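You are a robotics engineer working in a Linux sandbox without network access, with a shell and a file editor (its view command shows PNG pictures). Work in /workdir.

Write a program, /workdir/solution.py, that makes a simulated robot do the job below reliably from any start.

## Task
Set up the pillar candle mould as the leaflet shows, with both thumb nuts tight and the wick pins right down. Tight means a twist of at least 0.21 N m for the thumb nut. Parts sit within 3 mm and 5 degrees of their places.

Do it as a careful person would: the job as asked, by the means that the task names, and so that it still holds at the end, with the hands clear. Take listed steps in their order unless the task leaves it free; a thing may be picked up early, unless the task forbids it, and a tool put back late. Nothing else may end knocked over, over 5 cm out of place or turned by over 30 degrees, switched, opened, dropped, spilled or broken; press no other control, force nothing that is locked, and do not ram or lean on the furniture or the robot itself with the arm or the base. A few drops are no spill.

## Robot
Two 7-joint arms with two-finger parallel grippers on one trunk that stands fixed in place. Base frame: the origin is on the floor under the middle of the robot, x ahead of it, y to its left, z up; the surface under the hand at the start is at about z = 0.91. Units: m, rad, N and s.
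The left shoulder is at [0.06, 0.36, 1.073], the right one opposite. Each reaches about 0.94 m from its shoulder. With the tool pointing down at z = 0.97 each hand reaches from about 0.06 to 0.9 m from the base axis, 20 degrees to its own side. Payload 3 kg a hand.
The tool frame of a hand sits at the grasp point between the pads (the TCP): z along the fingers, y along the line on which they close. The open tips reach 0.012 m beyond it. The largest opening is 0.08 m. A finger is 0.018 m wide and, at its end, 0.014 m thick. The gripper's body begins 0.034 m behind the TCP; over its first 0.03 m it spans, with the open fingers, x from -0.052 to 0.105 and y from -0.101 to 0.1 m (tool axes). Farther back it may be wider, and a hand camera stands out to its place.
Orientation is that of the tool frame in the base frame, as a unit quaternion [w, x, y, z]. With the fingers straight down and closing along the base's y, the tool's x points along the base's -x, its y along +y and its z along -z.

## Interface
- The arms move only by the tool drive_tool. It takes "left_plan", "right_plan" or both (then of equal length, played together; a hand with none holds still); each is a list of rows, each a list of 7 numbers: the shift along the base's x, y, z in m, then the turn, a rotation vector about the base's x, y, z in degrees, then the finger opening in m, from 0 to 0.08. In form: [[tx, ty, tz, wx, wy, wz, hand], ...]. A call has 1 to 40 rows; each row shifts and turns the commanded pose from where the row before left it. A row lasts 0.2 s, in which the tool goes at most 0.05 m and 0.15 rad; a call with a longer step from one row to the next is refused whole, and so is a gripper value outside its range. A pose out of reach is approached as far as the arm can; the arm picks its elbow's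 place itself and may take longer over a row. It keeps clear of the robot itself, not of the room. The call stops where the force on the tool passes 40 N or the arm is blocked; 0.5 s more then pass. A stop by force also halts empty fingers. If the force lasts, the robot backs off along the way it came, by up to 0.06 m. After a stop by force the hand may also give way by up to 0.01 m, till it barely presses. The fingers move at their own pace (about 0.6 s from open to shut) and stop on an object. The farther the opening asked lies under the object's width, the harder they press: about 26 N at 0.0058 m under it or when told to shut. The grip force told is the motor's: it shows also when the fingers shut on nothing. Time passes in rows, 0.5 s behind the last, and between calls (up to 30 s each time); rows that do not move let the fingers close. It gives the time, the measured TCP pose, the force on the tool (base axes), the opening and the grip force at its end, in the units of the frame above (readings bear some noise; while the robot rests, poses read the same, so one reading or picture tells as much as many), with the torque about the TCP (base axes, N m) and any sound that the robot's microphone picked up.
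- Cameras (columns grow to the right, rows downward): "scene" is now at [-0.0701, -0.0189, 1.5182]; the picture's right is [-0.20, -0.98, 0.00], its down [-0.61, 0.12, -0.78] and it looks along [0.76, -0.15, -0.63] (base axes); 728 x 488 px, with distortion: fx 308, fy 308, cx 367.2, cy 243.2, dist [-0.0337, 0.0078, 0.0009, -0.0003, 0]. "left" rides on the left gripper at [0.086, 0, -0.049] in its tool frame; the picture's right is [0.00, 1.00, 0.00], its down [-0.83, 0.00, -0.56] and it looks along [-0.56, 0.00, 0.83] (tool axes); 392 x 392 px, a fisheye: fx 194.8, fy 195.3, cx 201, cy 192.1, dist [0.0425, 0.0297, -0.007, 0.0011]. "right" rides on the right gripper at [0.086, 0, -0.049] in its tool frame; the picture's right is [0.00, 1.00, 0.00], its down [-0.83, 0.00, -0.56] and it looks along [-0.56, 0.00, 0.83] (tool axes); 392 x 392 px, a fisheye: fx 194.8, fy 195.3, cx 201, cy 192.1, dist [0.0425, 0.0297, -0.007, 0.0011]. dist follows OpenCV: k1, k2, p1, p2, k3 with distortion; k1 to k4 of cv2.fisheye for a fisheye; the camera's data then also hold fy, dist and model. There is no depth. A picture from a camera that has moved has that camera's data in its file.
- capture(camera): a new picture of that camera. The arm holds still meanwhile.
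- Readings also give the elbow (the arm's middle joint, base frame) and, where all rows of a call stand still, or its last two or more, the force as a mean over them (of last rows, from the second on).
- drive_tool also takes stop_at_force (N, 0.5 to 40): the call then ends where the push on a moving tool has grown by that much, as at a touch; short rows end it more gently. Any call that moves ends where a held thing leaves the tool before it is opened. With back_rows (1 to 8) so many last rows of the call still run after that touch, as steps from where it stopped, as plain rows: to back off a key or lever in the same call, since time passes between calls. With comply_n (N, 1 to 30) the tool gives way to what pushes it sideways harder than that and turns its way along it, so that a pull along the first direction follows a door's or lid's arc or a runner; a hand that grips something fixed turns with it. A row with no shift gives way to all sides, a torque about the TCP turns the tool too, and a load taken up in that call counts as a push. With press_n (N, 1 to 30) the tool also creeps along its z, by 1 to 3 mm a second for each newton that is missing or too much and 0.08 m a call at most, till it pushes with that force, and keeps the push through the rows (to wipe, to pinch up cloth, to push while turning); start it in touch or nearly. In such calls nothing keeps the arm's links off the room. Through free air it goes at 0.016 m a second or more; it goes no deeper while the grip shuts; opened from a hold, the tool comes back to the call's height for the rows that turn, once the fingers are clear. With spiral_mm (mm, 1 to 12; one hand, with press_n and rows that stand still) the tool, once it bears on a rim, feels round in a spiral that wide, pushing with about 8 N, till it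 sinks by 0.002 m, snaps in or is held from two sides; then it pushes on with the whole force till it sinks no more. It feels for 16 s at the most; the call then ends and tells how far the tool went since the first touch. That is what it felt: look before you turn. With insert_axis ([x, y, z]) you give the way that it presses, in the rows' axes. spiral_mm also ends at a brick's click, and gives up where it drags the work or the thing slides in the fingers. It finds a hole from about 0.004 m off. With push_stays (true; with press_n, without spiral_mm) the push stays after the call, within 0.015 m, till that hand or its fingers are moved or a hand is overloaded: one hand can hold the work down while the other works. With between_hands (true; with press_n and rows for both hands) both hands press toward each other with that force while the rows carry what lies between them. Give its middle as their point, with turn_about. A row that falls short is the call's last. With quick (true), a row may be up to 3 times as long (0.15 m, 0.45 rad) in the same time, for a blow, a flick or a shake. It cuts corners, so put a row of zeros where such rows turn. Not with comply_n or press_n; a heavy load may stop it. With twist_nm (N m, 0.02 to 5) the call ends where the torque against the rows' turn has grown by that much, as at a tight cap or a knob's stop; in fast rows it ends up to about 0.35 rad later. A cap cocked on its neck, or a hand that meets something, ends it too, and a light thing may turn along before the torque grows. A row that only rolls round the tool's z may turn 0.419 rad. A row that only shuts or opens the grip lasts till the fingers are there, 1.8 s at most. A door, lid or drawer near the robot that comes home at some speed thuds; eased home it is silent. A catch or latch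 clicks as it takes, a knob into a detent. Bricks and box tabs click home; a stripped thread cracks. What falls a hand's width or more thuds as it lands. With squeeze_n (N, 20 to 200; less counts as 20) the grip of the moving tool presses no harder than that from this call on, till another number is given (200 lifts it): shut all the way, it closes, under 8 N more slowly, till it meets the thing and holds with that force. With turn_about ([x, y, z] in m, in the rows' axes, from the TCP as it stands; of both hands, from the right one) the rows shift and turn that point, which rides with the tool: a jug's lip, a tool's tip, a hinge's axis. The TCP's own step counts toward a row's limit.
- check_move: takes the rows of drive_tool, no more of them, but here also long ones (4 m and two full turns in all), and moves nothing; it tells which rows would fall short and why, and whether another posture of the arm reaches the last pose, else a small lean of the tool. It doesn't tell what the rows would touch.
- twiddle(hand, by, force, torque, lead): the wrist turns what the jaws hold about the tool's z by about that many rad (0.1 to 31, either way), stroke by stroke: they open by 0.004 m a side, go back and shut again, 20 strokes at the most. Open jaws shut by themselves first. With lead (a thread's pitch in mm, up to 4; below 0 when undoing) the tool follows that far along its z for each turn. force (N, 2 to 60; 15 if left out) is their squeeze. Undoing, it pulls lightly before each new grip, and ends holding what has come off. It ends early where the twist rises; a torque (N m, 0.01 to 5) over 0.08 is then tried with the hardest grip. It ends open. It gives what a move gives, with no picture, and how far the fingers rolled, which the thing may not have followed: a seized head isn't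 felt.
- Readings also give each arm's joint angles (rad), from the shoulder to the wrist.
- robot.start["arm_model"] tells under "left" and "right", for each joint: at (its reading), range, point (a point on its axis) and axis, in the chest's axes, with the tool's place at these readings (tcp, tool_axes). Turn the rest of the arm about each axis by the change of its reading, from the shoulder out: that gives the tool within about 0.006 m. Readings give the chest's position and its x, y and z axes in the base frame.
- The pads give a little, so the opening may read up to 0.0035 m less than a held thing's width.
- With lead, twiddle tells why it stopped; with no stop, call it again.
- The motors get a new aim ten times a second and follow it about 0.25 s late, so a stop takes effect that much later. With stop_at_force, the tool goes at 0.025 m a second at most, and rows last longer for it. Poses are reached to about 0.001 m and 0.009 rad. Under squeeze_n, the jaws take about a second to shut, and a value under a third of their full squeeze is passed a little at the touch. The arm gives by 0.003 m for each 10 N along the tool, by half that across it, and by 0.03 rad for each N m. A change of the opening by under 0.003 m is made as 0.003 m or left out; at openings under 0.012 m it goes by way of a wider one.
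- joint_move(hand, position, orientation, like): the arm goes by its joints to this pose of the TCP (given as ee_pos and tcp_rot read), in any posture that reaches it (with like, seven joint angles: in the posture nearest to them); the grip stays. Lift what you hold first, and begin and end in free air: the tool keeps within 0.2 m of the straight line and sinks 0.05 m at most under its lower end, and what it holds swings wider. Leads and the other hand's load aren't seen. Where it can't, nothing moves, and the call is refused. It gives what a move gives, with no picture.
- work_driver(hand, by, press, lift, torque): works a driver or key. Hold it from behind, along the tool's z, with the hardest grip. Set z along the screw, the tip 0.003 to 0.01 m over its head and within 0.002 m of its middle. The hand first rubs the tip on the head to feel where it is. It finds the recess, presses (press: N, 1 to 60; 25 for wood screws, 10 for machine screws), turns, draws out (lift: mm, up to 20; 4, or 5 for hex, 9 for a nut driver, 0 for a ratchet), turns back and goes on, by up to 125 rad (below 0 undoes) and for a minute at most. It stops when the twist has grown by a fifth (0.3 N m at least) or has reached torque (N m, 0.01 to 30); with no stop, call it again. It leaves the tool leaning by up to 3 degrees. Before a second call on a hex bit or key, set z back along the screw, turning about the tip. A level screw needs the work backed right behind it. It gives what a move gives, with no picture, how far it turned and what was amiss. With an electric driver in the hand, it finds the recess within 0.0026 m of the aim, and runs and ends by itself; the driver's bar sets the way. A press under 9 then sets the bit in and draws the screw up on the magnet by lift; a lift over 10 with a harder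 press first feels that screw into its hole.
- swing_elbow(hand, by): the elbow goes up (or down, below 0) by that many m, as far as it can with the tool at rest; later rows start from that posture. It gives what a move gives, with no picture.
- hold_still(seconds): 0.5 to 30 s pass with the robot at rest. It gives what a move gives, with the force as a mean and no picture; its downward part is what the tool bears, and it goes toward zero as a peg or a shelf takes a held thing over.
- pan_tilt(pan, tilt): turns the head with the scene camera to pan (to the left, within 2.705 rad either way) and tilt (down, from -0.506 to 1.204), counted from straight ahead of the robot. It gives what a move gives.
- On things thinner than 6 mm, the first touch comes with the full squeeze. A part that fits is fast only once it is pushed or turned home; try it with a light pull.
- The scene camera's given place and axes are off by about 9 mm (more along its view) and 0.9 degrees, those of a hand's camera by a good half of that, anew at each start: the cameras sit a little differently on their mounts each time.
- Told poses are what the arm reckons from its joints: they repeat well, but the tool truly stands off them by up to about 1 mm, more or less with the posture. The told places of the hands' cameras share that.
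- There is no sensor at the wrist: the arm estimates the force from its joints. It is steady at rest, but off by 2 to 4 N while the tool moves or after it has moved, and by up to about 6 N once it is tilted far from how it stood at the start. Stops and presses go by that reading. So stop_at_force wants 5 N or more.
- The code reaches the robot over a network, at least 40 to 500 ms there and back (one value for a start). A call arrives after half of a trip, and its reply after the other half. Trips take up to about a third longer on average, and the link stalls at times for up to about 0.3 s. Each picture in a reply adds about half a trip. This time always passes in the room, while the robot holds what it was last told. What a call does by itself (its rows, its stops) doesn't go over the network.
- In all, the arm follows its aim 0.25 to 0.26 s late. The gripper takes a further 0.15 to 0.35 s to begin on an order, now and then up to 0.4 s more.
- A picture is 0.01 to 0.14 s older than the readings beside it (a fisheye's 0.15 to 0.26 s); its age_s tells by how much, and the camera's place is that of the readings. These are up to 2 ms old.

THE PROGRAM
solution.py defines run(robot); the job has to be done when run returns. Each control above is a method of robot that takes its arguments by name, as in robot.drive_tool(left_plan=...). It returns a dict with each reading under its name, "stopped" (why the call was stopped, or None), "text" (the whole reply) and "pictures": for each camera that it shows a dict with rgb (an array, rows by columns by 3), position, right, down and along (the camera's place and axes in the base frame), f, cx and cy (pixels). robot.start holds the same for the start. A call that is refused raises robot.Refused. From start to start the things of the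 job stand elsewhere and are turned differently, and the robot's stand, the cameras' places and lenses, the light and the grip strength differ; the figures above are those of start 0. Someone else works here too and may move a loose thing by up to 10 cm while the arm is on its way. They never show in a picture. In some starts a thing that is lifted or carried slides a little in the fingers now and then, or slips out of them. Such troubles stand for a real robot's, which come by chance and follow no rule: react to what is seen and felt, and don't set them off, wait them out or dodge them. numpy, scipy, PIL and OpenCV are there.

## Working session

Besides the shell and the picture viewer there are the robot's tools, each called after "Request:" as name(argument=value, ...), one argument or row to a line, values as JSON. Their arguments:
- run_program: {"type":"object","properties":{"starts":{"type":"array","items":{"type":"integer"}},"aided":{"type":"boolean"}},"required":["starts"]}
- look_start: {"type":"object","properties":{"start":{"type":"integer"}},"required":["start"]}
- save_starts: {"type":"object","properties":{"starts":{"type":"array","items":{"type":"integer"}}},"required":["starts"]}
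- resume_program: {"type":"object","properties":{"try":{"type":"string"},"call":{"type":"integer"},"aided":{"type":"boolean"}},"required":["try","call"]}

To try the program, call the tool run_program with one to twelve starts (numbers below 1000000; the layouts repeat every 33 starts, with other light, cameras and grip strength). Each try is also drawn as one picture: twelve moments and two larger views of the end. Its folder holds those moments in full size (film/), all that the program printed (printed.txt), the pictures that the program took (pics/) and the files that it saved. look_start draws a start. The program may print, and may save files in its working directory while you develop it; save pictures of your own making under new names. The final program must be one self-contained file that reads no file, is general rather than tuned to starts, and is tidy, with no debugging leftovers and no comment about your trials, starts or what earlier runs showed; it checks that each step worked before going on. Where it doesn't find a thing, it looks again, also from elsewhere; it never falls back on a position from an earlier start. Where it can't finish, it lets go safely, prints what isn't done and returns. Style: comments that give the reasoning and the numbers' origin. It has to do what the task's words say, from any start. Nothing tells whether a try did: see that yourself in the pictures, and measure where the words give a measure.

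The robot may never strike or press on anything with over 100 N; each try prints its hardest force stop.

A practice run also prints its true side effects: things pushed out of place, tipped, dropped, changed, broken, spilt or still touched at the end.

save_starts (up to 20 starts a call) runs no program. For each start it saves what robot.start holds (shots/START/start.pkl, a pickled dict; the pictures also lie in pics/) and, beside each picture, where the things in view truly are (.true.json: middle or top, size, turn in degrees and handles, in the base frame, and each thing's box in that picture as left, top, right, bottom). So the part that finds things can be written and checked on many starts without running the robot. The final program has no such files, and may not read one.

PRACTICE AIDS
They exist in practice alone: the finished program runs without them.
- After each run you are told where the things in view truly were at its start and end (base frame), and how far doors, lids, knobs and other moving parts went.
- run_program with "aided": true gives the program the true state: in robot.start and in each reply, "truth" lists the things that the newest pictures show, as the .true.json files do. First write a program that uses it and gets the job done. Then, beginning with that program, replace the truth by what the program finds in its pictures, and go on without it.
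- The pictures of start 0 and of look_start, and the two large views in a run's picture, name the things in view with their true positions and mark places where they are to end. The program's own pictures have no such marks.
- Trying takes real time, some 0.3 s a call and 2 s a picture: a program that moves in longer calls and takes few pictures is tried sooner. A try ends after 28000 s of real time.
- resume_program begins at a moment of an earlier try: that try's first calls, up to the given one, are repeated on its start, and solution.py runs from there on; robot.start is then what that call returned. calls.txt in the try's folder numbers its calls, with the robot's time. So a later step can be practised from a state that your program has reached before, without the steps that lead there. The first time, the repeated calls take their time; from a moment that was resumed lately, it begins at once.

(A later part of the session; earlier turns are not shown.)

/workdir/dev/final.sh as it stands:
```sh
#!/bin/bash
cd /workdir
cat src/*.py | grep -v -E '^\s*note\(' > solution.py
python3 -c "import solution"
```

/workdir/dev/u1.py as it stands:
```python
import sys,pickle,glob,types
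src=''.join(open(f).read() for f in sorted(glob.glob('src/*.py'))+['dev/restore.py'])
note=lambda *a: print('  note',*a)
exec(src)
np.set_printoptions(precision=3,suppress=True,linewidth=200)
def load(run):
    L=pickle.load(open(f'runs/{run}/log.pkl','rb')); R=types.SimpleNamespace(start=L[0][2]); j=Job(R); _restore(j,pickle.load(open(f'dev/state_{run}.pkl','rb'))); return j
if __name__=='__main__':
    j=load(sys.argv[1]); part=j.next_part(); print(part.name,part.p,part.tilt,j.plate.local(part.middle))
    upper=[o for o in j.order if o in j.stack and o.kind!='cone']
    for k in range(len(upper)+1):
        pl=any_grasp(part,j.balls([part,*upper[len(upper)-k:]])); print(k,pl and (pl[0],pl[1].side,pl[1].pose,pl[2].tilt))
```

```bash
cd /workdir && cat src/30_motion.py
```

```text
# ---------------------------------------------------------------------------------------------
# Moving.  A pose is x, y, z, yaw, lean, roll; lean raises the camera's side of the hand.
# ---------------------------------------------------------------------------------------------
SHOULDER = {"left": np.array([0.06, 0.36, 1.073]), "right": np.array([0.06, -0.36, 1.073])}
DOWN = np.diag([-1.0, 1.0, -1.0])                  # the tool's axes with the fingers straight down
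UP, YAW = np.eye(6)[2:4]
YAW_RANGE = 152                                    # either way from middle_yaw; the last joint has 164
UPPER_ARM, FOREARM = 0.327, 0.393                  # from joint to joint, by the arm model
WRIST_REACH = UPPER_ARM + FOREARM - 0.008          # the elbow does not straighten fully
LINK_RADIUS = 0.06
OVERHEAD = TABLE + STUD_HEIGHT + 0.025             # over all but the leaflet, even if a tube slides down to its rim


def tool_axes(pose):
    return Rotation.from_euler("ZYX", pose[3:], degrees=True).as_matrix() @ DOWN


def middle_yaw(side, point):
    """The yaw at which the last joint is in the middle of its range: the hands sit at 45 degrees on it."""
    return heading(point[:3] - SHOULDER[side]) + (45 if side == "right" else -45)


def pose_of(side, point, axes):
    angles = Rotation.from_matrix(axes @ DOWN).as_euler("ZYX", degrees=True)
    middle = middle_yaw(side, point)
    return np.array([*point, middle + wrap(angles[0] - middle), *angles[1:]])


def wrist_of(side, pose, axes):
    """The middle of the wrist's hinge, and its axis: 0.207 behind the TCP and 0.088 aside (arm model)."""
    back = pose[:3] - 0.207 * axes[:, 2]
    hinge = unit(np.cross(Z, back - SHOULDER[side]))
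    return back - 0.088 * unit(np.cross(axes[:, 2], hinge)), hinge


def spare_reach(side, pose):
    return WRIST_REACH - np.linalg.norm(wrist_of(side, pose, tool_axes(pose))[0] - SHOULDER[side])


def wrist_allows(side, pose):
    """A strong lean takes from the last joint's range.  Towards the shoulder it folds the hand onto
    the forearm; outwards past the forearm's line, the wrist flips over."""
    axes = tool_axes(pose)
    outward = np.degrees(np.arcsin(axes[:, 2] @ unit((pose[:3] - SHOULDER[side]) * [1, 1, 0])))
    sideways = np.sqrt(max(pose[4] ** 2 - outward ** 2, 0))
    span = wrist_of(side, pose, axes)[0] - SHOULDER[side]
    at_wrist = np.arccos(min((FOREARM ** 2 + span @ span - UPPER_ARM ** 2) / (2 * FOREARM * np.linalg.norm(span)), 1))
    forearm_lean = angle_between(span, -Z) - np.degrees(at_wrist) - 12         # it is cranked by 12 degrees
    return (-42 < outward < forearm_lean - 5 + sideways / 2
            and abs(pose[3] - middle_yaw(side, pose)) <= YAW_RANGE + 6 - max(sideways - 35, 0))


def hold_of(part, point, axes):
    """A part's place and axes in the frame of a tool at this point and with these axes."""
    return (part.p - point) @ axes, axes.T @ part.R


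def drawn_in(side, pose, by):
    return pose + by * np.append(unit((SHOULDER[side] - pose[:3]) * [1, 1, 0]), [0, 0, 0])


def within_reach(side, pose):
    """The pose, drawn in towards the shoulder as far as the arm's length demands."""
    for _ in range(3):
        pose = drawn_in(side, pose, max(-spare_reach(side, pose), 0))
    return pose


def load_box(part, hold):
    skin = part.moved(*hold).cloud()[:, :3]
    return tuple(np.stack([skin.min(0), skin.max(0)], 1).ravel())


def clearance(side, pose, boxes, balls):
    """The least gap between the room (balls, and the worktop) and the hand (boxes) or forearm."""
    axes, boxes = tool_axes(pose), np.array(boxes)
    centres, halves = (boxes[:, 1::2] + boxes[:, ::2]) / 2, (boxes[:, 1::2] - boxes[:, ::2]) / 2
    lows = pose[2] + centres @ axes[2] - halves @ abs(axes[2])
    gaps = [pose[2] + (HAND_CORNERS @ axes[2]).min() - TABLE]
    balls = balls[balls[:, 2] + balls[:, 3] > lows.min()]      # what lies under the fingertips is not in the way
    near = balls[np.linalg.norm(balls[:, :2] - pose[:2], axis=1) < 0.2]
    if len(near):
        q = abs(((near[:, :3] - pose[:3]) @ axes)[:, None] - centres) - halves
        gaps.append(((np.linalg.norm(np.maximum(q, 0), axis=2) + np.minimum(q.max(2), 0)).min(1) - near[:, 3]).min())
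    wrist, hinge = wrist_of(side, pose, axes)
    inward, back = unit(SHOULDER[side] - wrist), pose[:3] - 0.207 * axes[:, 2]
    links = np.array([back, (back + wrist) / 2] + [wrist + a * inward + b * hinge for a in (0, 0.08, 0.16) for b in (-0.06, 0, 0.06)])
    gaps.append(links[:, 2].min() - LINK_RADIUS - TABLE)
    high = balls[balls[:, 2] > links[:, 2].min() - LINK_RADIUS - 0.03]
    if len(high):
        gaps.append(np.linalg.norm(high[:, None, :3] - links, axis=2).min() - LINK_RADIUS)
    return min(gaps)


def steps_between(start, end, stride, degrees=7.5):
    """Poses after start up to end; a row may go 0.05 m and 8.6 degrees."""
    count = int(np.ceil(max(np.linalg.norm((end - start)[:3]) / stride, np.linalg.norm((end - start)[3:]) / degrees, 1)))
    return list(np.linspace(start, end, count + 1)[1:])


class Mishap(Exception):
    """A step did not go as meant: it is time to look where everything is."""

    def __init__(self, what, lost=None):
        super().__init__(what)
        self.lost = lost           # the part, if any, that may be anywhere now


class GiveUp(Exception):
    """The job cannot go on."""


class Arm:
    def __init__(self, robot, side):
        self.robot, self.side = robot, side
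        self.mount = np.zeros(6)                   # the camera's offset from its told seat; found by fit
        self.held, self.hold = None, None          # the part in the fingers; its place and axes in the tool frame
        self.read(robot.start)
        self.aim, self.opening = self.pose, float(np.clip(self.width, 0, 0.08))

    def read(self, reply):
        w, *xyz = reply[f"{self.side}_tcp_rot"]
        self.pose = pose_of(self.side, np.array(reply[f"{self.side}_ee_pos"]), Rotation.from_quat([*xyz, w]).as_matrix())
        self.width, self.twist = reply[f"{self.side}_width"], reply[f"{self.side}_wrist_torque"][2]
        self.twisted = "at its end" in reply["text"]           # a joint, that is
        if self.held:
            self.carry(tool_axes(self.pose))

    def carry(self, axes):
        self.held.p, self.held.R = self.pose[:3] + axes @ self.hold[0], axes @ self.hold[1]

    def boxes(self):
        """The hand with what it holds."""
        if not self.held:
            return HAND_BODY + finger_boxes(self.opening)
        return HAND_BODY + finger_boxes(self.width) + [load_box(self.held, self.hold)]

    def follow(self, poses, opening=None, degrees=8.4, **options):
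        """Drive through poses, a row each where that is allowed.  False where the robot stopped or fell short."""
        self.opening = self.opening if opening is None else float(opening)
        poses = [p for a, b in zip([self.aim] + poses, poses) for p in steps_between(a, b, 0.049, degrees)]
        for first in range(0, len(poses), 40):
            chain = [self.aim] + poses[first:first + 40]
            rows = [[*(b - a)[:3], *Rotation.from_matrix(tool_axes(b) @ tool_axes(a).T).as_rotvec(degrees=True), self.opening]
                    for a, b in zip(chain, chain[1:])]
            reply = self.robot.drive_tool(**{f"{self.side}_plan": np.round(rows, 6).tolist()}, **options)
            self.read(reply)
            short = bool(reply["stopped"]) or "out of reach" in reply["text"]
            self.aim = self.pose if short else chain[-1]       # the robot, too, takes up again from where it stands
            if self.held and (self.width < self.held.width - 0.007 or "left the tool" in reply["text"]):
                part, self.held = self.held, None
                raise Mishap(f"the {part.name} slipped out of the fingers", part)
            if short:
                return False
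        return True

    def go(self, pose, stride=0.04, rest=0, opening=None, **options):
        return self.follow(steps_between(self.aim, pose, stride) + [pose] * rest, opening, **options)

    def fingers(self, opening, **options):
        """The first row lasts until the fingers are there; the others let them settle."""
        self.follow([self.aim] * 3, opening, **options)

    def feel(self, pose, stride, force):
        """Go to pose unless something is in the way.  The force is only an estimate, so a first stop may be false."""
        return any(self.go(pose, stride, rest=2, stop_at_force=force) or np.linalg.norm((self.pose - pose)[:3]) < 0.002 for _ in range(2))

    def spin(self, degrees, rest=0):
        """Turn about the tool's own axis, which a row may do by 24 degrees."""
        self.follow([self.aim + degrees * YAW] * (1 + rest), degrees=23)

    def settle(self, pose):
        """Friction in the joints leaves the tool up to 1 mm and half a degree short: aim past the pose."""
        for _ in range(4):
            miss = pose - self.pose
            if np.linalg.norm(miss[:3]) < 0.00035 and np.linalg.norm(miss[3:]) < 0.2:
                break
            self.go(self.aim + (0.7 if np.linalg.norm(miss[:3]) < 0.001 else 1.0) * miss, stride=0.01, rest=2)

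    def look(self):
        """A picture; the last move has to have ended at rest, as the picture is up to 0.26 s old."""
        view = View(self.robot.capture(camera=self.side)["pictures"][self.side], self.pose[:3], self.width, self.mount)
        if self.held:
            self.carry(view.tool)
        return view

    def untwist(self):
        """Rows cannot bring back an arm with a joint at its end: rise, and go by the joints to the first posture."""
        if self.twisted:
            place, turned, joints = (list(self.robot.start[f"{self.side}_{key}"]) for key in ("ee_pos", "tcp_rot", "joint angles"))
            self.go(within_reach(self.side, self.aim + (place[2] - self.aim[2]) * UP))
            self.read(self.robot.joint_move(hand=self.side, position=place, orientation=turned, like=joints))
            self.aim = self.pose

    def travel(self, pose, balls, opening=None):
        """Up, across and down to pose, by the lowest of a few routes that is clear."""
        def lowest(at):
            return min(np.array(np.meshgrid(b[0:2], b[2:4], b[4:6])).reshape(3, -1).T.dot(tool_axes(at)[2]).min() for b in boxes)

        def leg(corners, stride):
            return [within_reach(self.side, p) for a, b in zip(corners, corners[1:]) if abs(b - a).max() > 1e-4
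                    for p in steps_between(a, b, stride)]

        def margin(corners):
            return min(clearance(self.side, p, boxes, balls) for p in leg(corners, 0.035) + corners[-1:])

        boxes, routes = self.boxes(), []
        base = max(OVERHEAD - min(lowest(self.aim), lowest(pose)), min(self.aim[2], pose[2]))
        for height in base + np.array([0, 0.04, 0.08]):
            start, end = (within_reach(self.side, np.array([*p[:2], max(p[2], height), *p[3:]])) for p in (self.aim, pose))
            # Drawn in towards the shoulder, the hand is off the leaflet and can turn whatever its lean.
            routes += [[start, drawn_in(self.side, start, by), drawn_in(self.side, end, by), end] for by in (0, 0.06, 0.12, 0.2)]
        route = next((r for r in routes if margin(r) > 0.01), None) or max(routes, key=margin)
        up, down = (leg(ends, 0.025) for ends in ([self.aim, np.array([*self.aim[:2], *route[0][2:]])],
                                                  [np.array([*pose[:2], *route[-1][2:]]), pose]))
        # The arm follows a row late, so a row's rest keeps it from cutting the corners.
        if up and not self.follow(up + up[-1:]):
            self.untwist()
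            raise Mishap("the hand was stopped on its way up")
        self.follow(leg(route, 0.04) + route[-1:] * 2 + down + [pose] * 2, opening)
        if np.linalg.norm((self.pose - pose)[:3]) > 0.015:
            self.untwist()
            raise Mishap("the hand did not get where it was sent")
        self.aim = self.pose                       # rows are steps, so their sum drifts off the true pose by some mm
```

```bash
cd /workdir && ls runs/057_start309 runs/057_start309/pics | head -80; sed -n '60,130p' runs/057_start309/calls.txt | cut -c1-260
```

```text
runs/057_start309:
calls.txt
film
film.png
pics
printed.txt
solution.py

runs/057_start309/pics:
000_left.json
000_left.png
000_right.json
000_right.png
000_scene.json
000_scene.png
002_left.json
002_left.png
005_left.json
005_left.png
009_right.json
009_right.png
012_right.json
012_right.png
014_right.json
014_right.png
017_right.json
017_right.png
019_right.json
019_right.png
022_right.json
022_right.png
024_right.json
024_right.png
027_right.json
027_right.png
029_right.json
029_right.png
032_right.json
032_right.png
034_right.json
034_right.png
038_right.json
038_right.png
041_right.json
041_right.png
049_right.json
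049_right.png
054_right.json
054_right.png
056_right.json
056_right.png
067_right.json
067_right.png
071_right.json
071_right.png
075_right.json
075_right.png
082_right.json
082_right.png
087_right.json
087_right.png
089_right.json
089_right.png
100_right.json
100_right.png
103_right.json
103_right.png
107_right.json
107_right.png
114_right.json
114_right.png
119_right.json
119_right.png
121_right.json
121_right.png
123_right.json
123_right.png
126_right.json
126_right.png
130_right.json
60 121.6 s drive_tool
61 123.0 s drive_tool
62 124.5 s drive_tool
63 125.9 s drive_tool
64 128.3 s drive_tool
65 128.7 s capture
66 130.1 s drive_tool
67 132.3 s drive_tool
68 135.7 s drive_tool
69 136.1 s capture
70 138.7 s drive_tool
71 139.0 s capture
72 140.6 s drive_tool
73 142.1 s drive_tool
74 143.5 s drive_tool
75 144.9 s drive_tool
76 147.4 s drive_tool
77 148.6 s drive_tool
78 150.4 s drive_tool
79 152.4 s drive_tool
80 152.8 s capture
81 155.2 s drive_tool
82 159.0 s drive_tool
83 159.4 s capture
84 160.6 s drive_tool
85 163.2 s drive_tool
86 163.5 s capture
87 165.1 s drive_tool
88 166.6 s drive_tool
89 168.0 s drive_tool
90 169.4 s drive_tool
91 171.6 s drive_tool
92 172.0 s capture
93 173.4 s drive_tool
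94 175.4 s drive_tool
95 181.3 s drive_tool
96 181.6 s capture
97 185.6 s drive_tool
98 185.9 s capture
99 190.2 s drive_tool
100 190.5 s capture
101 194.9 s drive_tool
102 195.2 s capture
103 205.5 s drive_tool
104 206.8 s drive_tool
105 207.1 s capture
106 209.3 s drive_tool
107 213.7 s drive_tool
108 214.1 s capture
109 215.9 s drive_tool
110 219.9 s drive_tool
111 220.2 s capture
112 221.7 s drive_tool
113 226.1 s drive_tool
114 226.4 s capture
115 232.5 s drive_tool
116 237.3 s drive_tool
117 237.7 s capture
118 238.9 s drive_tool
119 241.5 s drive_tool
120 242.9 s drive_tool
121 244.3 s drive_tool
122 245.8 s drive_tool
123 247.2 s drive_tool
124 249.4 s drive_tool
125 249.8 s capture
126 251.2 s drive_tool
127 253.6 s drive_tool
128 259.4 s drive_tool
129 261.7 s drive_tool
130 263.9 s drive_tool
```

View /workdir/runs/057_start309/film.png

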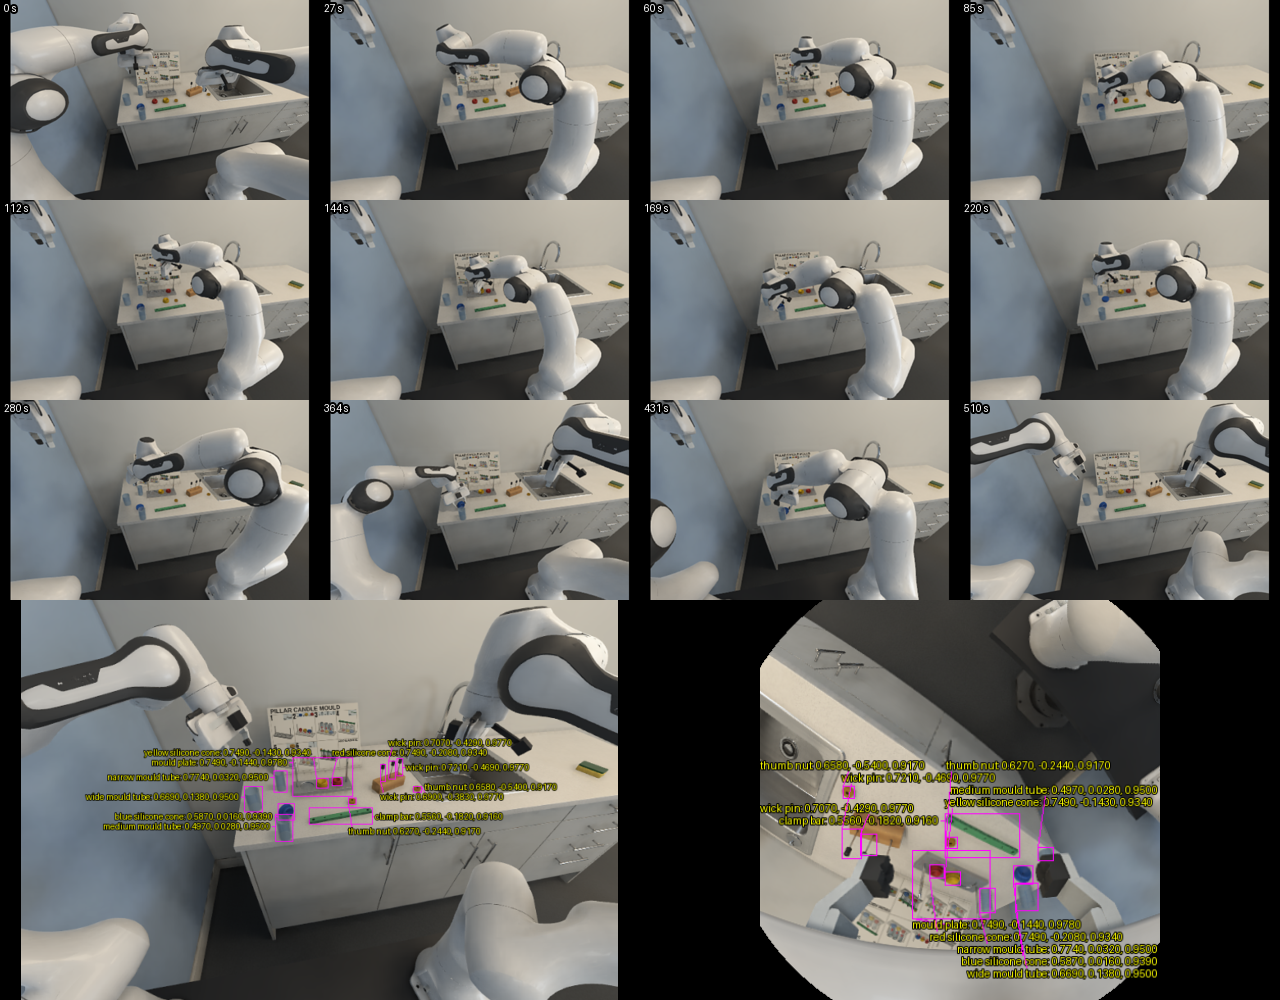

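```bash
cd /workdir && sed -n '120,235p' runs/057_start309/calls.txt | awk '{printf "%s:%s:%s  ", $1,$2,substr($4,1,3)}'; echo; cat dev/poses.py; python3 dev/poses.py 057_start309 110 240; cat dev/build.sh; cat dev/wrap.py; cat dev/resb.py; cat dev/state.py
```

```text
120:242.9:dri  121:244.3:dri  122:245.8:dri  123:247.2:dri  124:249.4:dri  125:249.8:cap  126:251.2:dri  127:253.6:dri  128:259.4:dri  129:261.7:dri  130:263.9:dri  131:265.5:dri  132:267.3:dri  133:269.5:dri  134:271.6:dri  135:280.2:dri  136:280.5:cap  137:284.5:dri  138:284.9:cap  139:289.1:dri  140:289.4:cap  141:293.8:dri  142:294.1:cap  143:304.5:dri  144:305.8:dri  145:306.1:cap  146:308.1:dri  147:312.8:dri  148:313.1:cap  149:315.1:dri  150:320.1:dri  151:320.5:cap  152:322.7:dri  153:327.7:dri  154:328.0:cap  155:334.8:dri  156:339.2:dri  157:344.5:dri  158:344.8:cap  159:346.0:dri  160:348.7:dri  161:351.1:dri  162:351.4:cap  163:352.8:dri  164:355.3:dri  165:361.3:dri  166:363.5:dri  167:365.8:dri  168:367.4:dri  169:369.2:dri  170:371.4:dri  171:373.5:dri  172:378.3:dri  173:384.7:dri  174:385.1:cap  175:389.1:dri  176:389.4:cap  177:393.4:dri  178:393.8:cap  179:398.2:dri  180:398.5:cap  181:408.9:dri  182:410.0:dri  183:410.3:cap  184:412.1:dri  185:416.7:dri  186:417.1:cap  187:419.1:dri  188:423.7:dri  189:424.1:cap  190:425.9:dri  191:431.1:dri  192:431.4:cap  193:438.6:dri  194:442.8:dri  195:448.0:dri  196:448.4:cap  197:449.6:dri  198:452.2:dri  199:453.7:dri  200:455.1:dri  201:456.5:dri  202:457.9:dri  203:460.2:dri  204:460.5:cap  205:461.9:dri  206:464.4:dri  207:472.4:dri  208:474.7:dri  209:476.9:dri  210:478.6:dri  211:480.4:dri  212:482.6:dri  213:484.7:dri  214:487.1:dri  215:488.7:dri  216:489.8:dri  217:490.9:dri  218:492.0:dri  219:493.1:dri  220:494.2:dri  221:495.3:dri  222:496.3:dri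  223:497.4:dri  224:498.5:dri  225:499.6:dri  226:500.6:dri  227:501.7:dri  228:502.8:dri  229:503.9:dri  230:505.0:dri  231:507.3:dri  232:508.5:dri  233:509.6:dri  
import sys,glob,json; A=sys.argv[1:]; __name__='x'; exec(open('dev/u1.py').read())
run='runs/'+A[0]; calls=[l.split() for l in open(run+'/calls.txt')]
caps=[c for c in calls if c[3]=='capture']; files=sorted(glob.glob(run+'/pics/*.json'),key=lambda f:int(f.split('/')[-1].split('_')[0]))[3:]
assert len(caps)==len(files),(len(caps),len(files))
out=[]
for c,f in zip(caps,files):
    if int(A[1])<=int(c[0])<=int(A[2]):
        d=json.load(open(f)); side=f.split('_')[-1][:-5]; tool=np.array([d['right'],d['down'],d['along']]).T@CAMERA_AXES.T
        u,_,vt=np.linalg.svd(tool); tool=u@vt; p=pose_of(side,np.array(d['position'])-tool@CAMERA_PLACE,tool)
        out.append(f"{c[0]}@{float(c[1]):.0f}{side[0]}({p[0]*1000:.0f},{p[1]*1000:.0f},{p[2]*1000:.0f}|{p[3]:.0f},{p[4]:.0f},{p[5]:.0f})")
print(' '.join(out))
111@220r(680,-6,1072|50,-10,0) 114@226r(680,-4,1072|-40,15,0) 117@238r(677,-5,961|11,-35,-0) 125@250r(677,-4,930|11,-35,-0) 136@280r(610,12,1128|214,20,-0) 138@285r(610,12,1128|134,10,0) 140@289r(610,12,1128|54,-10,0) 142@294r(610,12,1128|-36,15,-0) 145@306r(589,43,1002|217,20,0) 148@313r(590,41,1002|137,10,0) 151@320r(589,43,972|57,-10,0) 154@328r(590,41,1002|-33,15,-0) 158@345l(592,38,964|-72,50,0) 162@351l(592,37,930|-72,50,0) 174@385r(594,36,1128|217,20,0) 176@389r(594,35,1128|136,10,-0) 178@394r(594,33,1129|56,-10,-0) 180@398r(594,35,1128|-33,14,-0) 183@410r(546,8,1032|217,20,0) 186@417r(546,10,1002|137,10,-0) 189@424r(547,10,1032|57,-10,0) 192@431r(546,10,972|-33,15,-0) 196@448l(552,12,963|20,50,-0) 204@460l(551,11,931|20,50,0)
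#!/bin/bash
# build.sh            practice build;  build.sh "KINDS=..;DROPS=..;SKIP_CLAMP=..;LAST=0" with drops
cd /workdir
if [ -z "$1" ]; then cat src/*.py dev/wrap.py > solution.py; else (cat src/*.py dev/wrap.py; echo "$1"; cat dev/fault.py) > solution.py; fi
python3 -c "import solution"


# ---- practice wrapper (not part of the final program) ----
import pickle, time, traceback
_run = run
class _Rec:
    def __init__(s, robot): s.r = robot; s.start = robot.start; s.Refused = robot.Refused; s.log = [('start', {}, robot.start)]; s.t = 0; s.truth = robot.start.get('truth', [])
    def __getattr__(s, name):
        def call(**kw):
            o = getattr(s.r, name)(**kw); s.log.append((name, kw, o)); s.t = o.get('t', s.t)
            if name == 'capture': s.truth = o.get('truth', [])
            if o.get('stopped') or 'out of reach' in o.get('text', ''): note('stop', str(o.get('stopped'))[:60], 'REACH' if 'out of reach' in o['text'] else '')
            return o
        return call
_REC = None; _NOTES = []
def note(*a):
    _NOTES.append(f'{_REC.t:6.1f} #{len(_REC.log)-1} ' + ' '.join(np.array2string(x, precision=4, suppress_small=True, separator=',').replace(' ', '') if isinstance(x, np.ndarray) else f'{x:.4g}' if isinstance(x, float) else str(x) for x in a))
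def run(robot):
    global _REC
    _REC = _Rec(robot)
    try: _run(_REC)
    except Exception: note(traceback.format_exc()); print(traceback.format_exc()[-600:])
    finally:
        if type(robot).__name__ != 'Fake':
            pickle.dump(_REC.log, open('log.pkl', 'wb')); open('notes.txt', 'w').write('\n'.join(_NOTES) + '\n')
# python3 dev/resb.py RUN "stop after part index": build solution.py that goes on from the saved state
import sys,pickle,glob,zlib,base64
st=open(f'dev/state_{sys.argv[1]}.pkl','rb').read(); last=int(sys.argv[2]) if len(sys.argv)>2 else 99
src=''.join(open(f).read() for f in sorted(glob.glob('src/*.py'))+['dev/wrap.py','dev/restore.py'])
src+=f'''
import zlib,base64
def _sv(s):
    _restore(s, pickle.loads(zlib.decompress(base64.b64decode({base64.b64encode(zlib.compress(st))!r}))))
    if s.missing(): s.find_again()
Job.survey=_sv
_fit_part = Job.fit_part
def _fp(s, part):
    if s.order.index(part) > {last}: raise GiveUp('practice over')
    _fit_part(s, part)
Job.fit_part = _fp
_clamp = Job.clamp
def _cl(s):
    if {last} < 9: raise GiveUp('practice over')
    _clamp(s)
Job.clamp = _cl
'''
open('solution.py','w').write(src); print('resume at call',pickle.loads(st)['call'])
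# python3 dev/state.py RUN [STOP]: replay the run's own program offline and save the job's state at its give-up (or at call STOP)
import sys,pickle,importlib.util,numpy as np
sys.path.insert(0,'dev')
from replay import *
run='runs/'+sys.argv[1]; stop=int(sys.argv[2]) if len(sys.argv)>2 else None
spec=importlib.util.spec_from_file_location('old',run+'/solution.py'); S=importlib.util.module_from_spec(spec); spec.loader.exec_module(S)
jobs=[]; init=S.Job.__init__
def ji(s,r): init(s,r); jobs.append(s)
S.Job.__init__=ji
def wd(s): raise End('withdraw')
S.Job.withdraw=wd
f=Fake(run,stop)
try: S.run(f)
except End as e: print('end',e)
j=jobs[0]; names=['plate','holder','leaflet']; things=[j.plate,j.holder,j.leaflet]+j.order
st=dict(call=f.i,things=[(t.p.tolist(),t.R.tolist(),t in j.scene,t.rims) for t in things],stack=[things.index(t) for t in j.stack],
        mounts={k:a.mount.tolist() for k,a in j.arms.items()},top=np.packbits(j.grid.top).tobytes(),twists=j.twists,busy=j.busy.side)
pickle.dump(st,open(f'dev/state_{sys.argv[1]}.pkl','wb')); print('call',f.i,[ (t.name,t.p.round(3).tolist()) for t in things if t in j.scene and t not in j.stack])
```

```bash
cd /workdir && cat src/50_plan.py
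```

```text
# ---------------------------------------------------------------------------------------------
# Choosing grasps
# ---------------------------------------------------------------------------------------------
class Grip(NamedTuple):
    tips: float        # the fingertips' height over the part's foot
    squeeze: float     # N
    leans: tuple       # for fitting it, best first; 10 shows the camera a little more of the seat
    entry: float       # how high over its seat the foot first meets what it has to pass


GRIPS = {"cone": Grip(0.0072, 20, (10, 0, 20, -10, 30), PLATE_HEIGHT - CONE_SEAT),     # tips just over the plate
         "tube": Grip(0.057, 30, (10, 0, 20, -10, 30, -20), CONE_HEIGHT - FLANGE_HEIGHT),   # palm just over the rim
         "bar": Grip(0.002, 40, (10, 0, 20, -10), STUD_HEIGHT - BAR_SEAT),
         "nut": Grip(0.002, 30, (0, 10, -10), STUD_HEIGHT - NUT_SEAT - THREAD),
         "pin": Grip(PIN_SHAFT + 0.0015, 30, (10, 0, -10, 20, -20), PIN_SHAFT)}
FERRY_LEANS = (10, 0, 20, 30, -10, -20, 35, 40, 45, 50, 55)      # leaning outwards lengthens the reach
FALLEN_LEANS = (45, 40, 35, 30, 20, 10, 0, -10, -20, -25, -30, -35, 50)    # as far as the worktop lets the hand lean
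SKEWS = ((0,), (10, -10), (20, -20), (35, -35), (50, -50))       # the closing pads turn a lying part square
ROOMY = 0.010          # more clearance than this is no better
SNUG = 0.002           # with less, it pays to make room first
TIGHT = -0.002         # the least that will do: the hand's boxes are 2 to 4 mm larger than the hand


def opening_for(part, wide):
    """Wide to take a part up, as its place is less sure then; barely open to let go among its neighbours."""
    return min(part.width + (0.015 if part.kind == "pin" and part.tilt < 25 else 0.022) * (1 if wide else 0.5), 0.08)


def stands(part):
    """Upright on the worktop or, for a pin, in its holder."""
    return part.tilt < 2 and part.p[2] < TABLE + (0.008 if part.kind == "pin" else 0.002)


class Grasp(NamedTuple):
    room: float        # the hand's clearance
    side: str
    pose: np.ndarray
    hold: tuple


def grasp_pose(part, yaw, lean, along=0.0):
    """The pose that holds a part, along its length by so much, with the fingertips at their height."""
    dip = 0.012 * np.cos(np.radians(lean)) + 0.009 * abs(np.sin(np.radians(lean)))
    point = part.middle + along * part.R[:, 2 if part.solids[0].round else 0]
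    if part.tilt > 25:
        if part.kind in ("cone", "nut"):           # by the ends of the pads, so that the hand can lean further
            point = point - 0.006 * tool_axes([0, 0, 0, yaw, lean, 0])[:, 2]
        return np.array([*point[:2], max(point[2], part.heights()[0] + 0.0015 + dip), yaw, lean, 0])
    if lean > 42:      # at full stretch, hold it with the ends of the pads
        point = point + (0.008 if part.kind == "tube" else 0.003) * turn(Z, yaw) @ X
    return np.array([*point[:2], point[2] - part.solids[0].centre[2] + GRIPS[part.kind].tips + dip, yaw, lean, 0])


def gripped(part, point, axes):
    """A copy of a part as the closing pads leave it: midway between them and, if it lies, square to them."""
    across, axis = axes[:, 1], part.R[:, 2]
    lies = part.solids[0].round and 25 < part.tilt < 155
    swing = turn(Z, heading(axis - across * (axis @ across)) - heading(axis)) if lies else np.eye(3)
    offset = swing @ (part.middle - point)
    return part.centred(point + offset - across * (offset @ across), swing @ part.R)


def put_pose(side, hold, place, yaw):
    """The pose at about this yaw that brings a part, so held, to a place; it may be turned where that does not show."""
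    axes = place.R @ hold[1].T
    off = yaw - heading(np.cross(axes[:, 1], Z))
    axes = turn(Z, 180 * round(off / 180) if place.has_heading else off) @ axes
    pose = pose_of(side, place.centred(place.middle, axes @ hold[1]).p - axes @ hold[0], axes)
    pose[3] = yaw + wrap(pose[3] - yaw)
    return pose


def yaws_at(side, point, along=None):
    """The yaws that the last joint allows at a point: all round, or the two along a direction."""
    middle = middle_yaw(side, point)
    if along is None:
        return middle + np.arange(-YAW_RANGE, YAW_RANGE + 1, 4.0)
    return middle + wrap(heading(along) - middle + np.array([0, 180]))


def off_waiting_hand(side, pose):
    """The left hand reaches to where the right one waits.  Each spans 0.1 m, and a leaning one's wrist swings wider."""
    return side == "right" or np.linalg.norm((pose - PARK["right"])[:2]) > 0.2 + 0.207 * abs(np.sin(np.radians(pose[4])))


def ranked(side, part, poses, hold_at, balls, opening, rise):
    """The grasps at those poses that are within reach and have room, the best first.

    The way straight up counts too, which at full stretch goes on a slant towards the shoulder.
    """
    boxes, options = HAND_BODY + finger_boxes(opening), []
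    balls = balls[np.linalg.norm(balls[:, :2] - poses[0][:2], axis=1) < 0.45]
    for pose in poses:
        spare = min(spare_reach(side, pose), spare_reach(side, pose + rise * UP))
        new = all((abs(pose - failed) > [0.01, 0.01, 0.01, 25, 4, 4]).any() for failed in part.failed)
        if new and spare > 0 and wrist_allows(side, pose) and off_waiting_hand(side, pose):
            bonus = 0.1 * min(spare, 0.03) - 1e-5 * abs(pose[3] - middle_yaw(side, pose))
            options.append((min(clearance(side, pose, boxes, balls), ROOMY), bonus, pose))
    checked = []
    for room, bonus, pose in sorted(options, key=lambda option: -option[0] - option[1]):
        while checked and checked[0][0] >= room + bonus:
            yield checked.pop(0)[1]
        if room >= TIGHT:
            hold = hold_at(pose)
            for height in (0.02, 0.04, 0.065, 0.09, 0.12):
                lifted = within_reach(side, pose + height * UP)
                room = min(room, clearance(side, lifted, boxes, balls))
                if height > 0.05 and np.linalg.norm(lifted[:2] - pose[:2]) > 0.002:
                    room = min(room, clearance(side, lifted, boxes + [load_box(part, hold)], balls) + 0.004)
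            if room >= TIGHT:
                checked = sorted(checked + [(room + bonus, Grasp(room, side, pose, hold))], key=lambda option: -option[0])
    yield from (grasp for _, grasp in checked)


def takes(side, part, lean, balls, along=0.0, skew=0):
    """The grasps that pick a part up.

    The fingers close level, across the bar and square (but for skew) to the axis of a tilted part.  On
    a pin in the holder they close along the holder, which is the way it leans there, and so set it upright.
    """
    def hold_at(pose):
        return hold_of(gripped(part, pose[:3], tool_axes(pose)), pose[:3], tool_axes(pose))

    opening = opening_for(part, True)
    tilted = part.solids[0].round and part.has_heading
    direction = part.R[:, 2] if tilted else part.R[:, 0] if part.kind in ("bar", "pin") else None
    poses = [grasp_pose(part, yaw + skew, lean, along) for yaw in yaws_at(side, part.middle, direction)]
    if part.tilt > 25:     # the hand must not meet the part itself
        poses = [pose for pose in poses if clearance(side, pose, HAND_BODY + finger_boxes(opening - 0.004), part.cloud()) > 0]
    return ranked(side, part, poses, hold_at, balls, opening, 0.05 if part.kind == "pin" else 0.02) if poses else iter(())


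def best_put(side, hold, place, balls, rise):
    """The best grasp that brings a part, so held, to a place, or None.

    A pin can swing in the fingers along the hand's x.  With that along the bar, its tip cannot miss the bar.
    """
    if place.has_heading:
        yaws = yaws_at(side, place.middle, np.cross(place.R @ hold[1][1], Z))[:1 if place.kind == "pin" else 2]
    else:
        yaws = yaws_at(side, place.middle, place.R[:, 0] if place.kind == "pin" and abs(hold[1][2, 2]) > 0.9 else None)
    poses = [put_pose(side, hold, place, yaw) for yaw in yaws]
    return next(ranked(side, place, poses, lambda pose: hold, balls, opening_for(place, False), rise), None)


def usual_put(place, lean, balls):
    """The same for the right hand at a part's seat, with the part held in the usual way."""
    pose = grasp_pose(place, heading(place.R[:, 0]), lean)
    return best_put("right", hold_of(place, pose[:3], tool_axes(pose)), place, balls, GRIPS[place.kind].entry + 0.003)


def in_the_way(thing, grasp, opening, margin):
    """Whether the hand would come within margin of a thing, at a grasp or on its way up from it."""
    balls, boxes = thing.cloud() + [0, 0, 0, margin], HAND_BODY + finger_boxes(opening)
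    return any(clearance(grasp.side, grasp.pose + rise * UP, boxes, balls) < min(grasp.room, 0) for rise in (0, 0.03, 0.06))


def best_of(options):
    """Of (room, ...) options, best first: a later one has to win by 1 mm for each place further down."""
    best, best_merit = None, -np.inf
    for rank, option in enumerate(options):
        if ROOMY - 0.001 * rank <= best_merit:
            break
        if option and option[0] - 0.001 * rank > best_merit:
            best, best_merit = option, option[0] - 0.001 * rank
    return best


def direct_plan(part, seated, balls):
    """(room, take, put) for the right hand to fit a part in one go, or None."""
    def option(lean):
        plans = [(take, best_put("right", take.hold, seated, balls, GRIPS[part.kind].entry + 0.003))
                 for take in islice(takes("right", part, lean, balls), 1 if stands(part) else 2)]
        return max(((min(take.room, put.room), take, put) for take, put in plans if put), key=lambda plan: plan[0], default=None)

    return best_of(map(option, GRIPS[part.kind].leans if part.tilt < 25 else FALLEN_LEANS))


def any_grasp(part, balls):
    """(room, take, how the part is let go) to move a part about on the worktop with either hand, or None."""
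    sides = sorted(SHOULDER, key=lambda side: np.linalg.norm(part.p - SHOULDER[side]))
    if part.kind == "pin" or (part.tilt > 25 and part.solids[0].round):
        return righting(sides, part, balls)
    if part.kind == "bar":
        ways = [(lean, along) for along in (0, 0.03, -0.03, 0.06, -0.06) for lean in (10, 0)]
    else:
        ways = [(lean, 0.0) for lean in FERRY_LEANS]
    options = [(abs(lean - 10) + 600 * abs(along), next(takes(side, part, lean, balls, along), None))
               for side in sides for lean, along in ways]
    take = best_of(take for _, take in sorted(options, key=lambda option: option[0]) if take)
    return take and (take.room, take, part.resting(np.eye(3)))


def turned_down(part, hold, goal):
    """(cost, part) for the lean in which to let a held part go on the worktop with its tilt nearest to goal.

    Where the hand would touch first, a light part may drop by 12 mm; a millimetre of that costs a degree.
    """
    options = []
    for lean in np.arange(-55, 66, 2.5):
        axes = tool_axes([0, 0, 0, 0, lean, 0])
        place = part.resting(axes @ hold[1])
        body, tips = (place.p[2] - TABLE + ((corners - hold[0]) @ axes[2]).min()
                      for corners in (HAND_CORNERS, np.array([(0.009, 0, 0.012), (-0.009, 0, 0.012)])))
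        drop = max(0.0045 - body, 0.002 - tips, 0)
        if drop < (0.002 if part.kind == "tube" else 0.012):
            options.append((abs(place.tilt - goal) + 1000 * drop + 0.02 * abs(lean), place.moved(place.p + drop * Z)))
    return min(options, key=lambda option: option[0], default=(np.inf, None))


def righting(sides, part, balls):
    """Like any_grasp, for a fallen part: the hand leans one way to take it and the other way to let it go.

    That turns it by up to 90 degrees, so one that is upside down goes onto its side first, and squarely:
    a cone's weight lies only 3 mm from the edge of its flange, and tips it back from 97 degrees on.
    A pin cannot stand, and is laid down.  The farther hand has to reach across the mould, which costs 5 degrees.
    """
    if part.kind == "tube":    # either end may go up; it is held near that one
        ways = [(0.025, 0), (-0.025, 180)]
    else:
        ways = [(0.0, FALLEN[part.kind][0] if part.kind == "pin" or part.tilt > 145 else 0)]
    options = []
    for skews in SKEWS:
        for side, (along, goal), lean, skew in product(sides, ways, FALLEN_LEANS, skews):
            for take in islice(takes(side, part, lean, balls, along, skew), 2):
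                cost, place = turned_down(part, take.hold, goal)
                options.append((cost + 2000 * max(0.004 - take.room, 0) + 5 * sides.index(side), take, place))
        if any(cost < np.inf and take.room > SNUG for cost, take, _ in options):
            break
    cost, take, place = min(options, key=lambda option: option[0], default=(np.inf, None, None))
    return (take.room, take, place) if cost < np.inf else None
```

```bash
cd /workdir && dev/build.sh
```

```text
(no output)
```

Request:
run_program(
  starts=[309,307],
  aided=true,
)

```text
start 309: the program ran to its end; ended at 1288 s after 692 calls; force stops 0; side effects: none; picture: runs/058_start309/film.png
truly, at the start (base frame, m): mould plate middle [0.749, -0.144, 0.978], turned 90.0 degrees; red silicone cone middle [0.646, -0.075, 0.922], turned 172.0 degrees; narrow mould tube middle [0.774, 0.032, 0.95], turned 76.0 degrees; yellow silicone cone middle [0.642, -0.164, 0.922], turned -48.0 degrees; medium mould tube middle [0.498, 0.027, 0.95], turned 28.0 degrees; blue silicone cone middle [0.601, 0.038, 0.922], turned -115.0 degrees; wide mould tube middle [0.669, 0.138, 0.95], turned 31.0 degrees; clamp bar middle [0.556, -0.182, 0.916], turned -86.0 degrees; wick pin middle [0.69, -0.383, 0.977], turned 20.0 degrees; wick pin middle [0.707, -0.429, 0.977], turned 20.0 degrees; wick pin middle [0.721, -0.469, 0.977], turned 20.0 degrees; thumb nut middle [0.627, -0.244, 0.917], turned -21.0 degrees; thumb nut middle [0.658, -0.54, 0.917], turned 157.0 degrees; pin holder middle [0.706, -0.428, 0.932], turned -70.0 degrees
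truly, at the end (base frame, m): mould plate middle [0.751, -0.144, 0.978], turned 89.0 degrees; red silicone cone middle [0.751, -0.208, 0.934], turned 165.0 degrees; narrow mould tube middle [0.751, -0.207, 0.976], turned -81.0 degrees; yellow silicone cone middle [0.751, -0.144, 0.934], turned -42.0 degrees; medium mould tube middle [0.751, -0.143, 0.976], turned 4.0 degrees; blue silicone cone middle [0.752, -0.08, 0.934], turned 126.0 degrees; wide mould tube middle [0.752, -0.08, 0.976], turned 150.0 degrees; clamp bar middle [0.751, -0.144, 1.022], turned -91.0 degrees; wick pin middle [0.75, -0.208, 0.987], turned 89.0 degrees; wick pin middle [0.751, -0.144, 0.987], turned -91.0 degrees; wick pin middle [0.752, -0.08, 0.987], turned -91.0 degrees; thumb nut middle [0.75, -0.25, 1.035], turned -61.0 degrees; thumb nut middle [0.752, -0.038, 1.035], turned -143.0 degrees
truly, parts that move: sink unit cupboard door turns from 0 (shut) to 94 (open) degrees: 0 at the start, 0 to 0 on the way, 0 at the end
Trying again: the narrow cone slipped out of the fingers.
Trying again: the narrow cone slipped out of the fingers.
Trying again: the narrow cone slipped out of the fingers.
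The nuts hold 0.29 and 0.27 N m.
The mould is set up.

start 307: the program ran to its end; ended at 969 s after 594 calls; force stops 0; side effects: none; picture: runs/058_start307/film.png
truly, at the start (base frame, m): mould plate middle [0.678, -0.175, 0.978], turned -90.0 degrees; red silicone cone middle [0.655, 0.013, 0.922], turned -30.0 degrees; narrow mould tube middle [0.587, 0.109, 0.95], turned 39.0 degrees; yellow silicone cone middle [0.797, -0.203, 0.922], turned 62.0 degrees; medium mould tube middle [0.704, 0.148, 0.95], turned -163.0 degrees; blue silicone cone middle [0.572, 0.026, 0.922], turned 108.0 degrees; wide mould tube middle [0.749, 0.06, 0.95], turned -51.0 degrees; clamp bar middle [0.525, -0.197, 0.916], turned -81.0 degrees; wick pin middle [0.763, -0.386, 0.977], turned 11.0 degrees; wick pin middle [0.772, -0.435, 0.977], turned 11.0 degrees; wick pin middle [0.78, -0.477, 0.977], turned 11.0 degrees; thumb nut middle [0.635, -0.36, 0.917], turned -159.0 degrees; thumb nut middle [0.563, -0.493, 0.917], turned 153.0 degrees
truly, at the end (base frame, m): mould plate middle [0.68, -0.176, 0.978], turned -90.0 degrees; red silicone cone middle [0.68, -0.112, 0.934], turned 120.0 degrees; narrow mould tube middle [0.68, -0.111, 0.976], turned -98.0 degrees; yellow silicone cone middle [0.68, -0.176, 0.934], turned -2.0 degrees; medium mould tube middle [0.68, -0.176, 0.976], turned 30.0 degrees; blue silicone cone middle [0.68, -0.24, 0.934], turned -46.0 degrees; wide mould tube middle [0.68, -0.24, 0.976], turned 160.0 degrees; clamp bar middle [0.68, -0.176, 1.022], turned -90.0 degrees; wick pin middle [0.68, -0.112, 0.987], turned 90.0 degrees; wick pin middle [0.68, -0.241, 0.987], turned -91.0 degrees; wick pin middle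 [0.68, -0.177, 0.987], turned -90.0 degrees; thumb nut middle [0.681, -0.07, 1.035], turned -157.0 degrees; thumb nut middle [0.679, -0.282, 1.035], turned 171.0 degrees
truly, parts that move: sink unit cupboard door turns from 0 (shut) to 94 (open) degrees: 0 at the start, 0 to 0 on the way, 0 at the end
Trying again: the bar is not where it was.
The nuts hold 0.46 and 0.32 N m.
The mould is set up.
```

```bash
cd /workdir && dev/final.sh && cmp solution.py bak/final_057.py && echo same && cat dev/x3.py | head -60; python3 dev/poses.py 057_start307 0 400 | fold -w 220
```

```text
same

# ---- practice only: turn parts upside down first, then go on as usual ----
_td, _ag, _survey = turned_down, any_grasp, Job.survey
def _flip_survey(s):
    global turned_down, any_grasp
    _survey(s)
    rng = np.random.default_rng(int(_REC.start['pictures']['left']['rgb'].sum()))
    near = [c for c in s.cones if np.linalg.norm(c.p - SHOULDER['right']) < 0.8] or s.cones
    parts = [near[rng.integers(len(near))], s.nuts[rng.integers(2)]]
    for part in parts:
        for k in range(4):
            if part.tilt > 170: break
            turned_down = lambda part, hold, goal: _td(part, hold, 90 if part.tilt < 25 else 180)
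            any_grasp = lambda part, balls: righting(['right', 'left'], part, balls)
            try: s.ferry(part)
            except Mishap as m:
                note('MISHAP', m); s.forget(m.lost); s.put_back(); s.find_again()
            note('FLIP', part.name, part.tilt, part.middle)
        turned_down, any_grasp = _td, _ag
        tilts = [round(part.tilt)]
        for k in range(5):
            if stands(part): break
            try: s.ferry(part)
            except Mishap as m:
                note('MISHAP', m); s.forget(m.lost); s.put_back(); s.find_again()
            tilts.append(round(part.tilt))
        print(part.name, 'tilts', tilts)
    raise GiveUp('practice over')
Job.survey = _flip_survey
2@4l(579,100,1180|-110,10,-0) 4@8l(698,101,1171|-195,30,-0) 7@15r(599,-421,1179|-0,-0,-0) 9@18r(629,-199,1179|5,0,-0) 11@20r(579,0,1178|20,-0,-0) 13@24r(620,-0,1169|120,15,-0) 15@28r(680,0,1169|205,30,0) 17@30r(740,-200,
1169|190,30,-0) 19@32r(720,-420,1169|175,30,-0) 21@46r(678,-176,1086|196,20,-0) 23@50r(677,-177,1084|117,10,0) 25@54r(677,-177,1085|37,-10,-0) 27@58r(677,-177,1086|-53,15,-0) 29@67r(655,11,961|153,10,0) 32@71r(654,12,929
|153,10,-0) 36@77r(654,12,929|153,10,-0) 40@88r(676,-113,973|-58,10,-0) 42@91r(677,-112,952|-57,10,-0) 49@101r(677,-112,985|-57,10,-0) 52@110r(797,-204,963|125,10,0) 55@114r(795,-204,929|125,10,-0) 61@122r(795,-204,929|1
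25,10,-0) 65@129r(677,-177,971|62,10,-0) 67@132r(677,-176,951|62,10,0) 76@144r(677,-176,984|61,10,-0) 79@152r(572,26,963|210,10,0) 82@156r(571,25,929|210,10,0) 84@159r(571,25,929|210,10,0) 88@169r(678,-240,972|56,10,0) 9
0@171r(678,-240,951|56,10,0) 99@183r(677,-240,985|56,10,0) 102@189r(586,109,1019|86,10,-0) 105@192r(587,109,979|87,10,0) 111@200r(586,108,980|87,10,0) 115@209r(677,-112,1041|-49,10,0) 117@212r(676,-112,1020|-49,10,0) 126
@224r(677,-112,1049|-49,10,0) 130@236r(704,149,1019|227,10,-0) 133@239r(704,150,1129|219,20,0) 135@243r(653,109,1129|138,10,-0) 137@247r(678,128,1129|58,-10,0) 139@251r(630,91,1129|-32,15,-0) 142@262r(632,125,1029|220,20
,-0) 145@268r(631,125,1029|141,10,-0) 148@274r(632,125,1029|60,-10,0) 151@280r(631,126,1029|-29,15,-0) 154@289r(632,127,1019|125,10,0) 157@292r(631,126,978|126,10,0) 163@299r(631,126,979|125,10,0) 167@307r(677,-177,1039|
62,10,-0) 169@309r(678,-176,1019|62,10,-0) 178@322r(677,-177,1049|62,10,0) 181@329r(748,58,1018|204,10,-0) 184@333r(748,58,979|204,10,0) 190@340r(748,59,979|204,10,0) 194@350r(678,-242,1040|57,10,0) 196@352r(677,-240,101
8|56,10,-0) 205@365r(677,-240,1047|56,10,-0) 208@369r(677,-176,1084|89,10,-0) 210@373r(523,-198,951|99,10,-0) 213@376r(523,-197,925|99,10,-0) 219@383r(524,-197,924|98,10,0) 223@390r(677,-176,1086|90,10,-0) 225@392r(678,-
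176,1064|90,10,0) 235@408r(678,-176,1072|90,10,0) 238@414r(634,-361,953|45,-0,0) 241@417r(634,-361,923|45,0,-0) 247@424r(635,-360,923|45,-0,0) 251@430r(678,-70,1083|70,0,-0) 253@433r(678,-70,1063|70,-0,-0) 261@442r(678,-
69,1062|70,-0,0) 269@451r(678,-70,1063|70,-0,-0) 277@460r(677,-70,1063|70,-0,-0) 286@473r(676,-68,1090|70,-0,-0) 288@478r(562,-494,954|30,-0,0) 291@482r(562,-494,923|30,-0,0) 295@486r(563,-493,922|30,-0,-0) 299@492r(679,
-281,1084|52,-0,-0) 301@495r(678,-282,1062|52,0,-0) 310@507r(678,-282,1092|52,-0,0) 312@514r(676,-71,1085|219,0,0) 314@516r(677,-71,1050|218,0,0) 323@532r(677,-70,1049|218,0,0) 332@547r(677,-70,1047|218,0,0) 341@562r(678
,-71,1046|218,-0,-0) 350@578r(677,-71,1046|218,0,0) 359@593r(678,-71,1045|218,0,0) 368@607r(678,-70,1043|218,0,0) 377@620r(678,-71,1043|218,-0,-0) 381@625r(677,-283,1085|200,-0,0) 383@627r(677,-282,1050|200,0,-0) 392@642
r(677,-283,1049|200,0,-0)
```

```bash
cd /workdir && cat > solution.py <<'EOF'
def run(robot):
    print(robot.start['text'][:1500])
    for rows in ([[0,0,0.03,0,0,0,0.069]]*2, [[0,0,0,0,0,-7,0.069]]*3):
        r = robot.drive_tool(left_plan=rows)
        print('-----', r['stopped'], r['text'][:900])
EOF
```

```text
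(no output)
```

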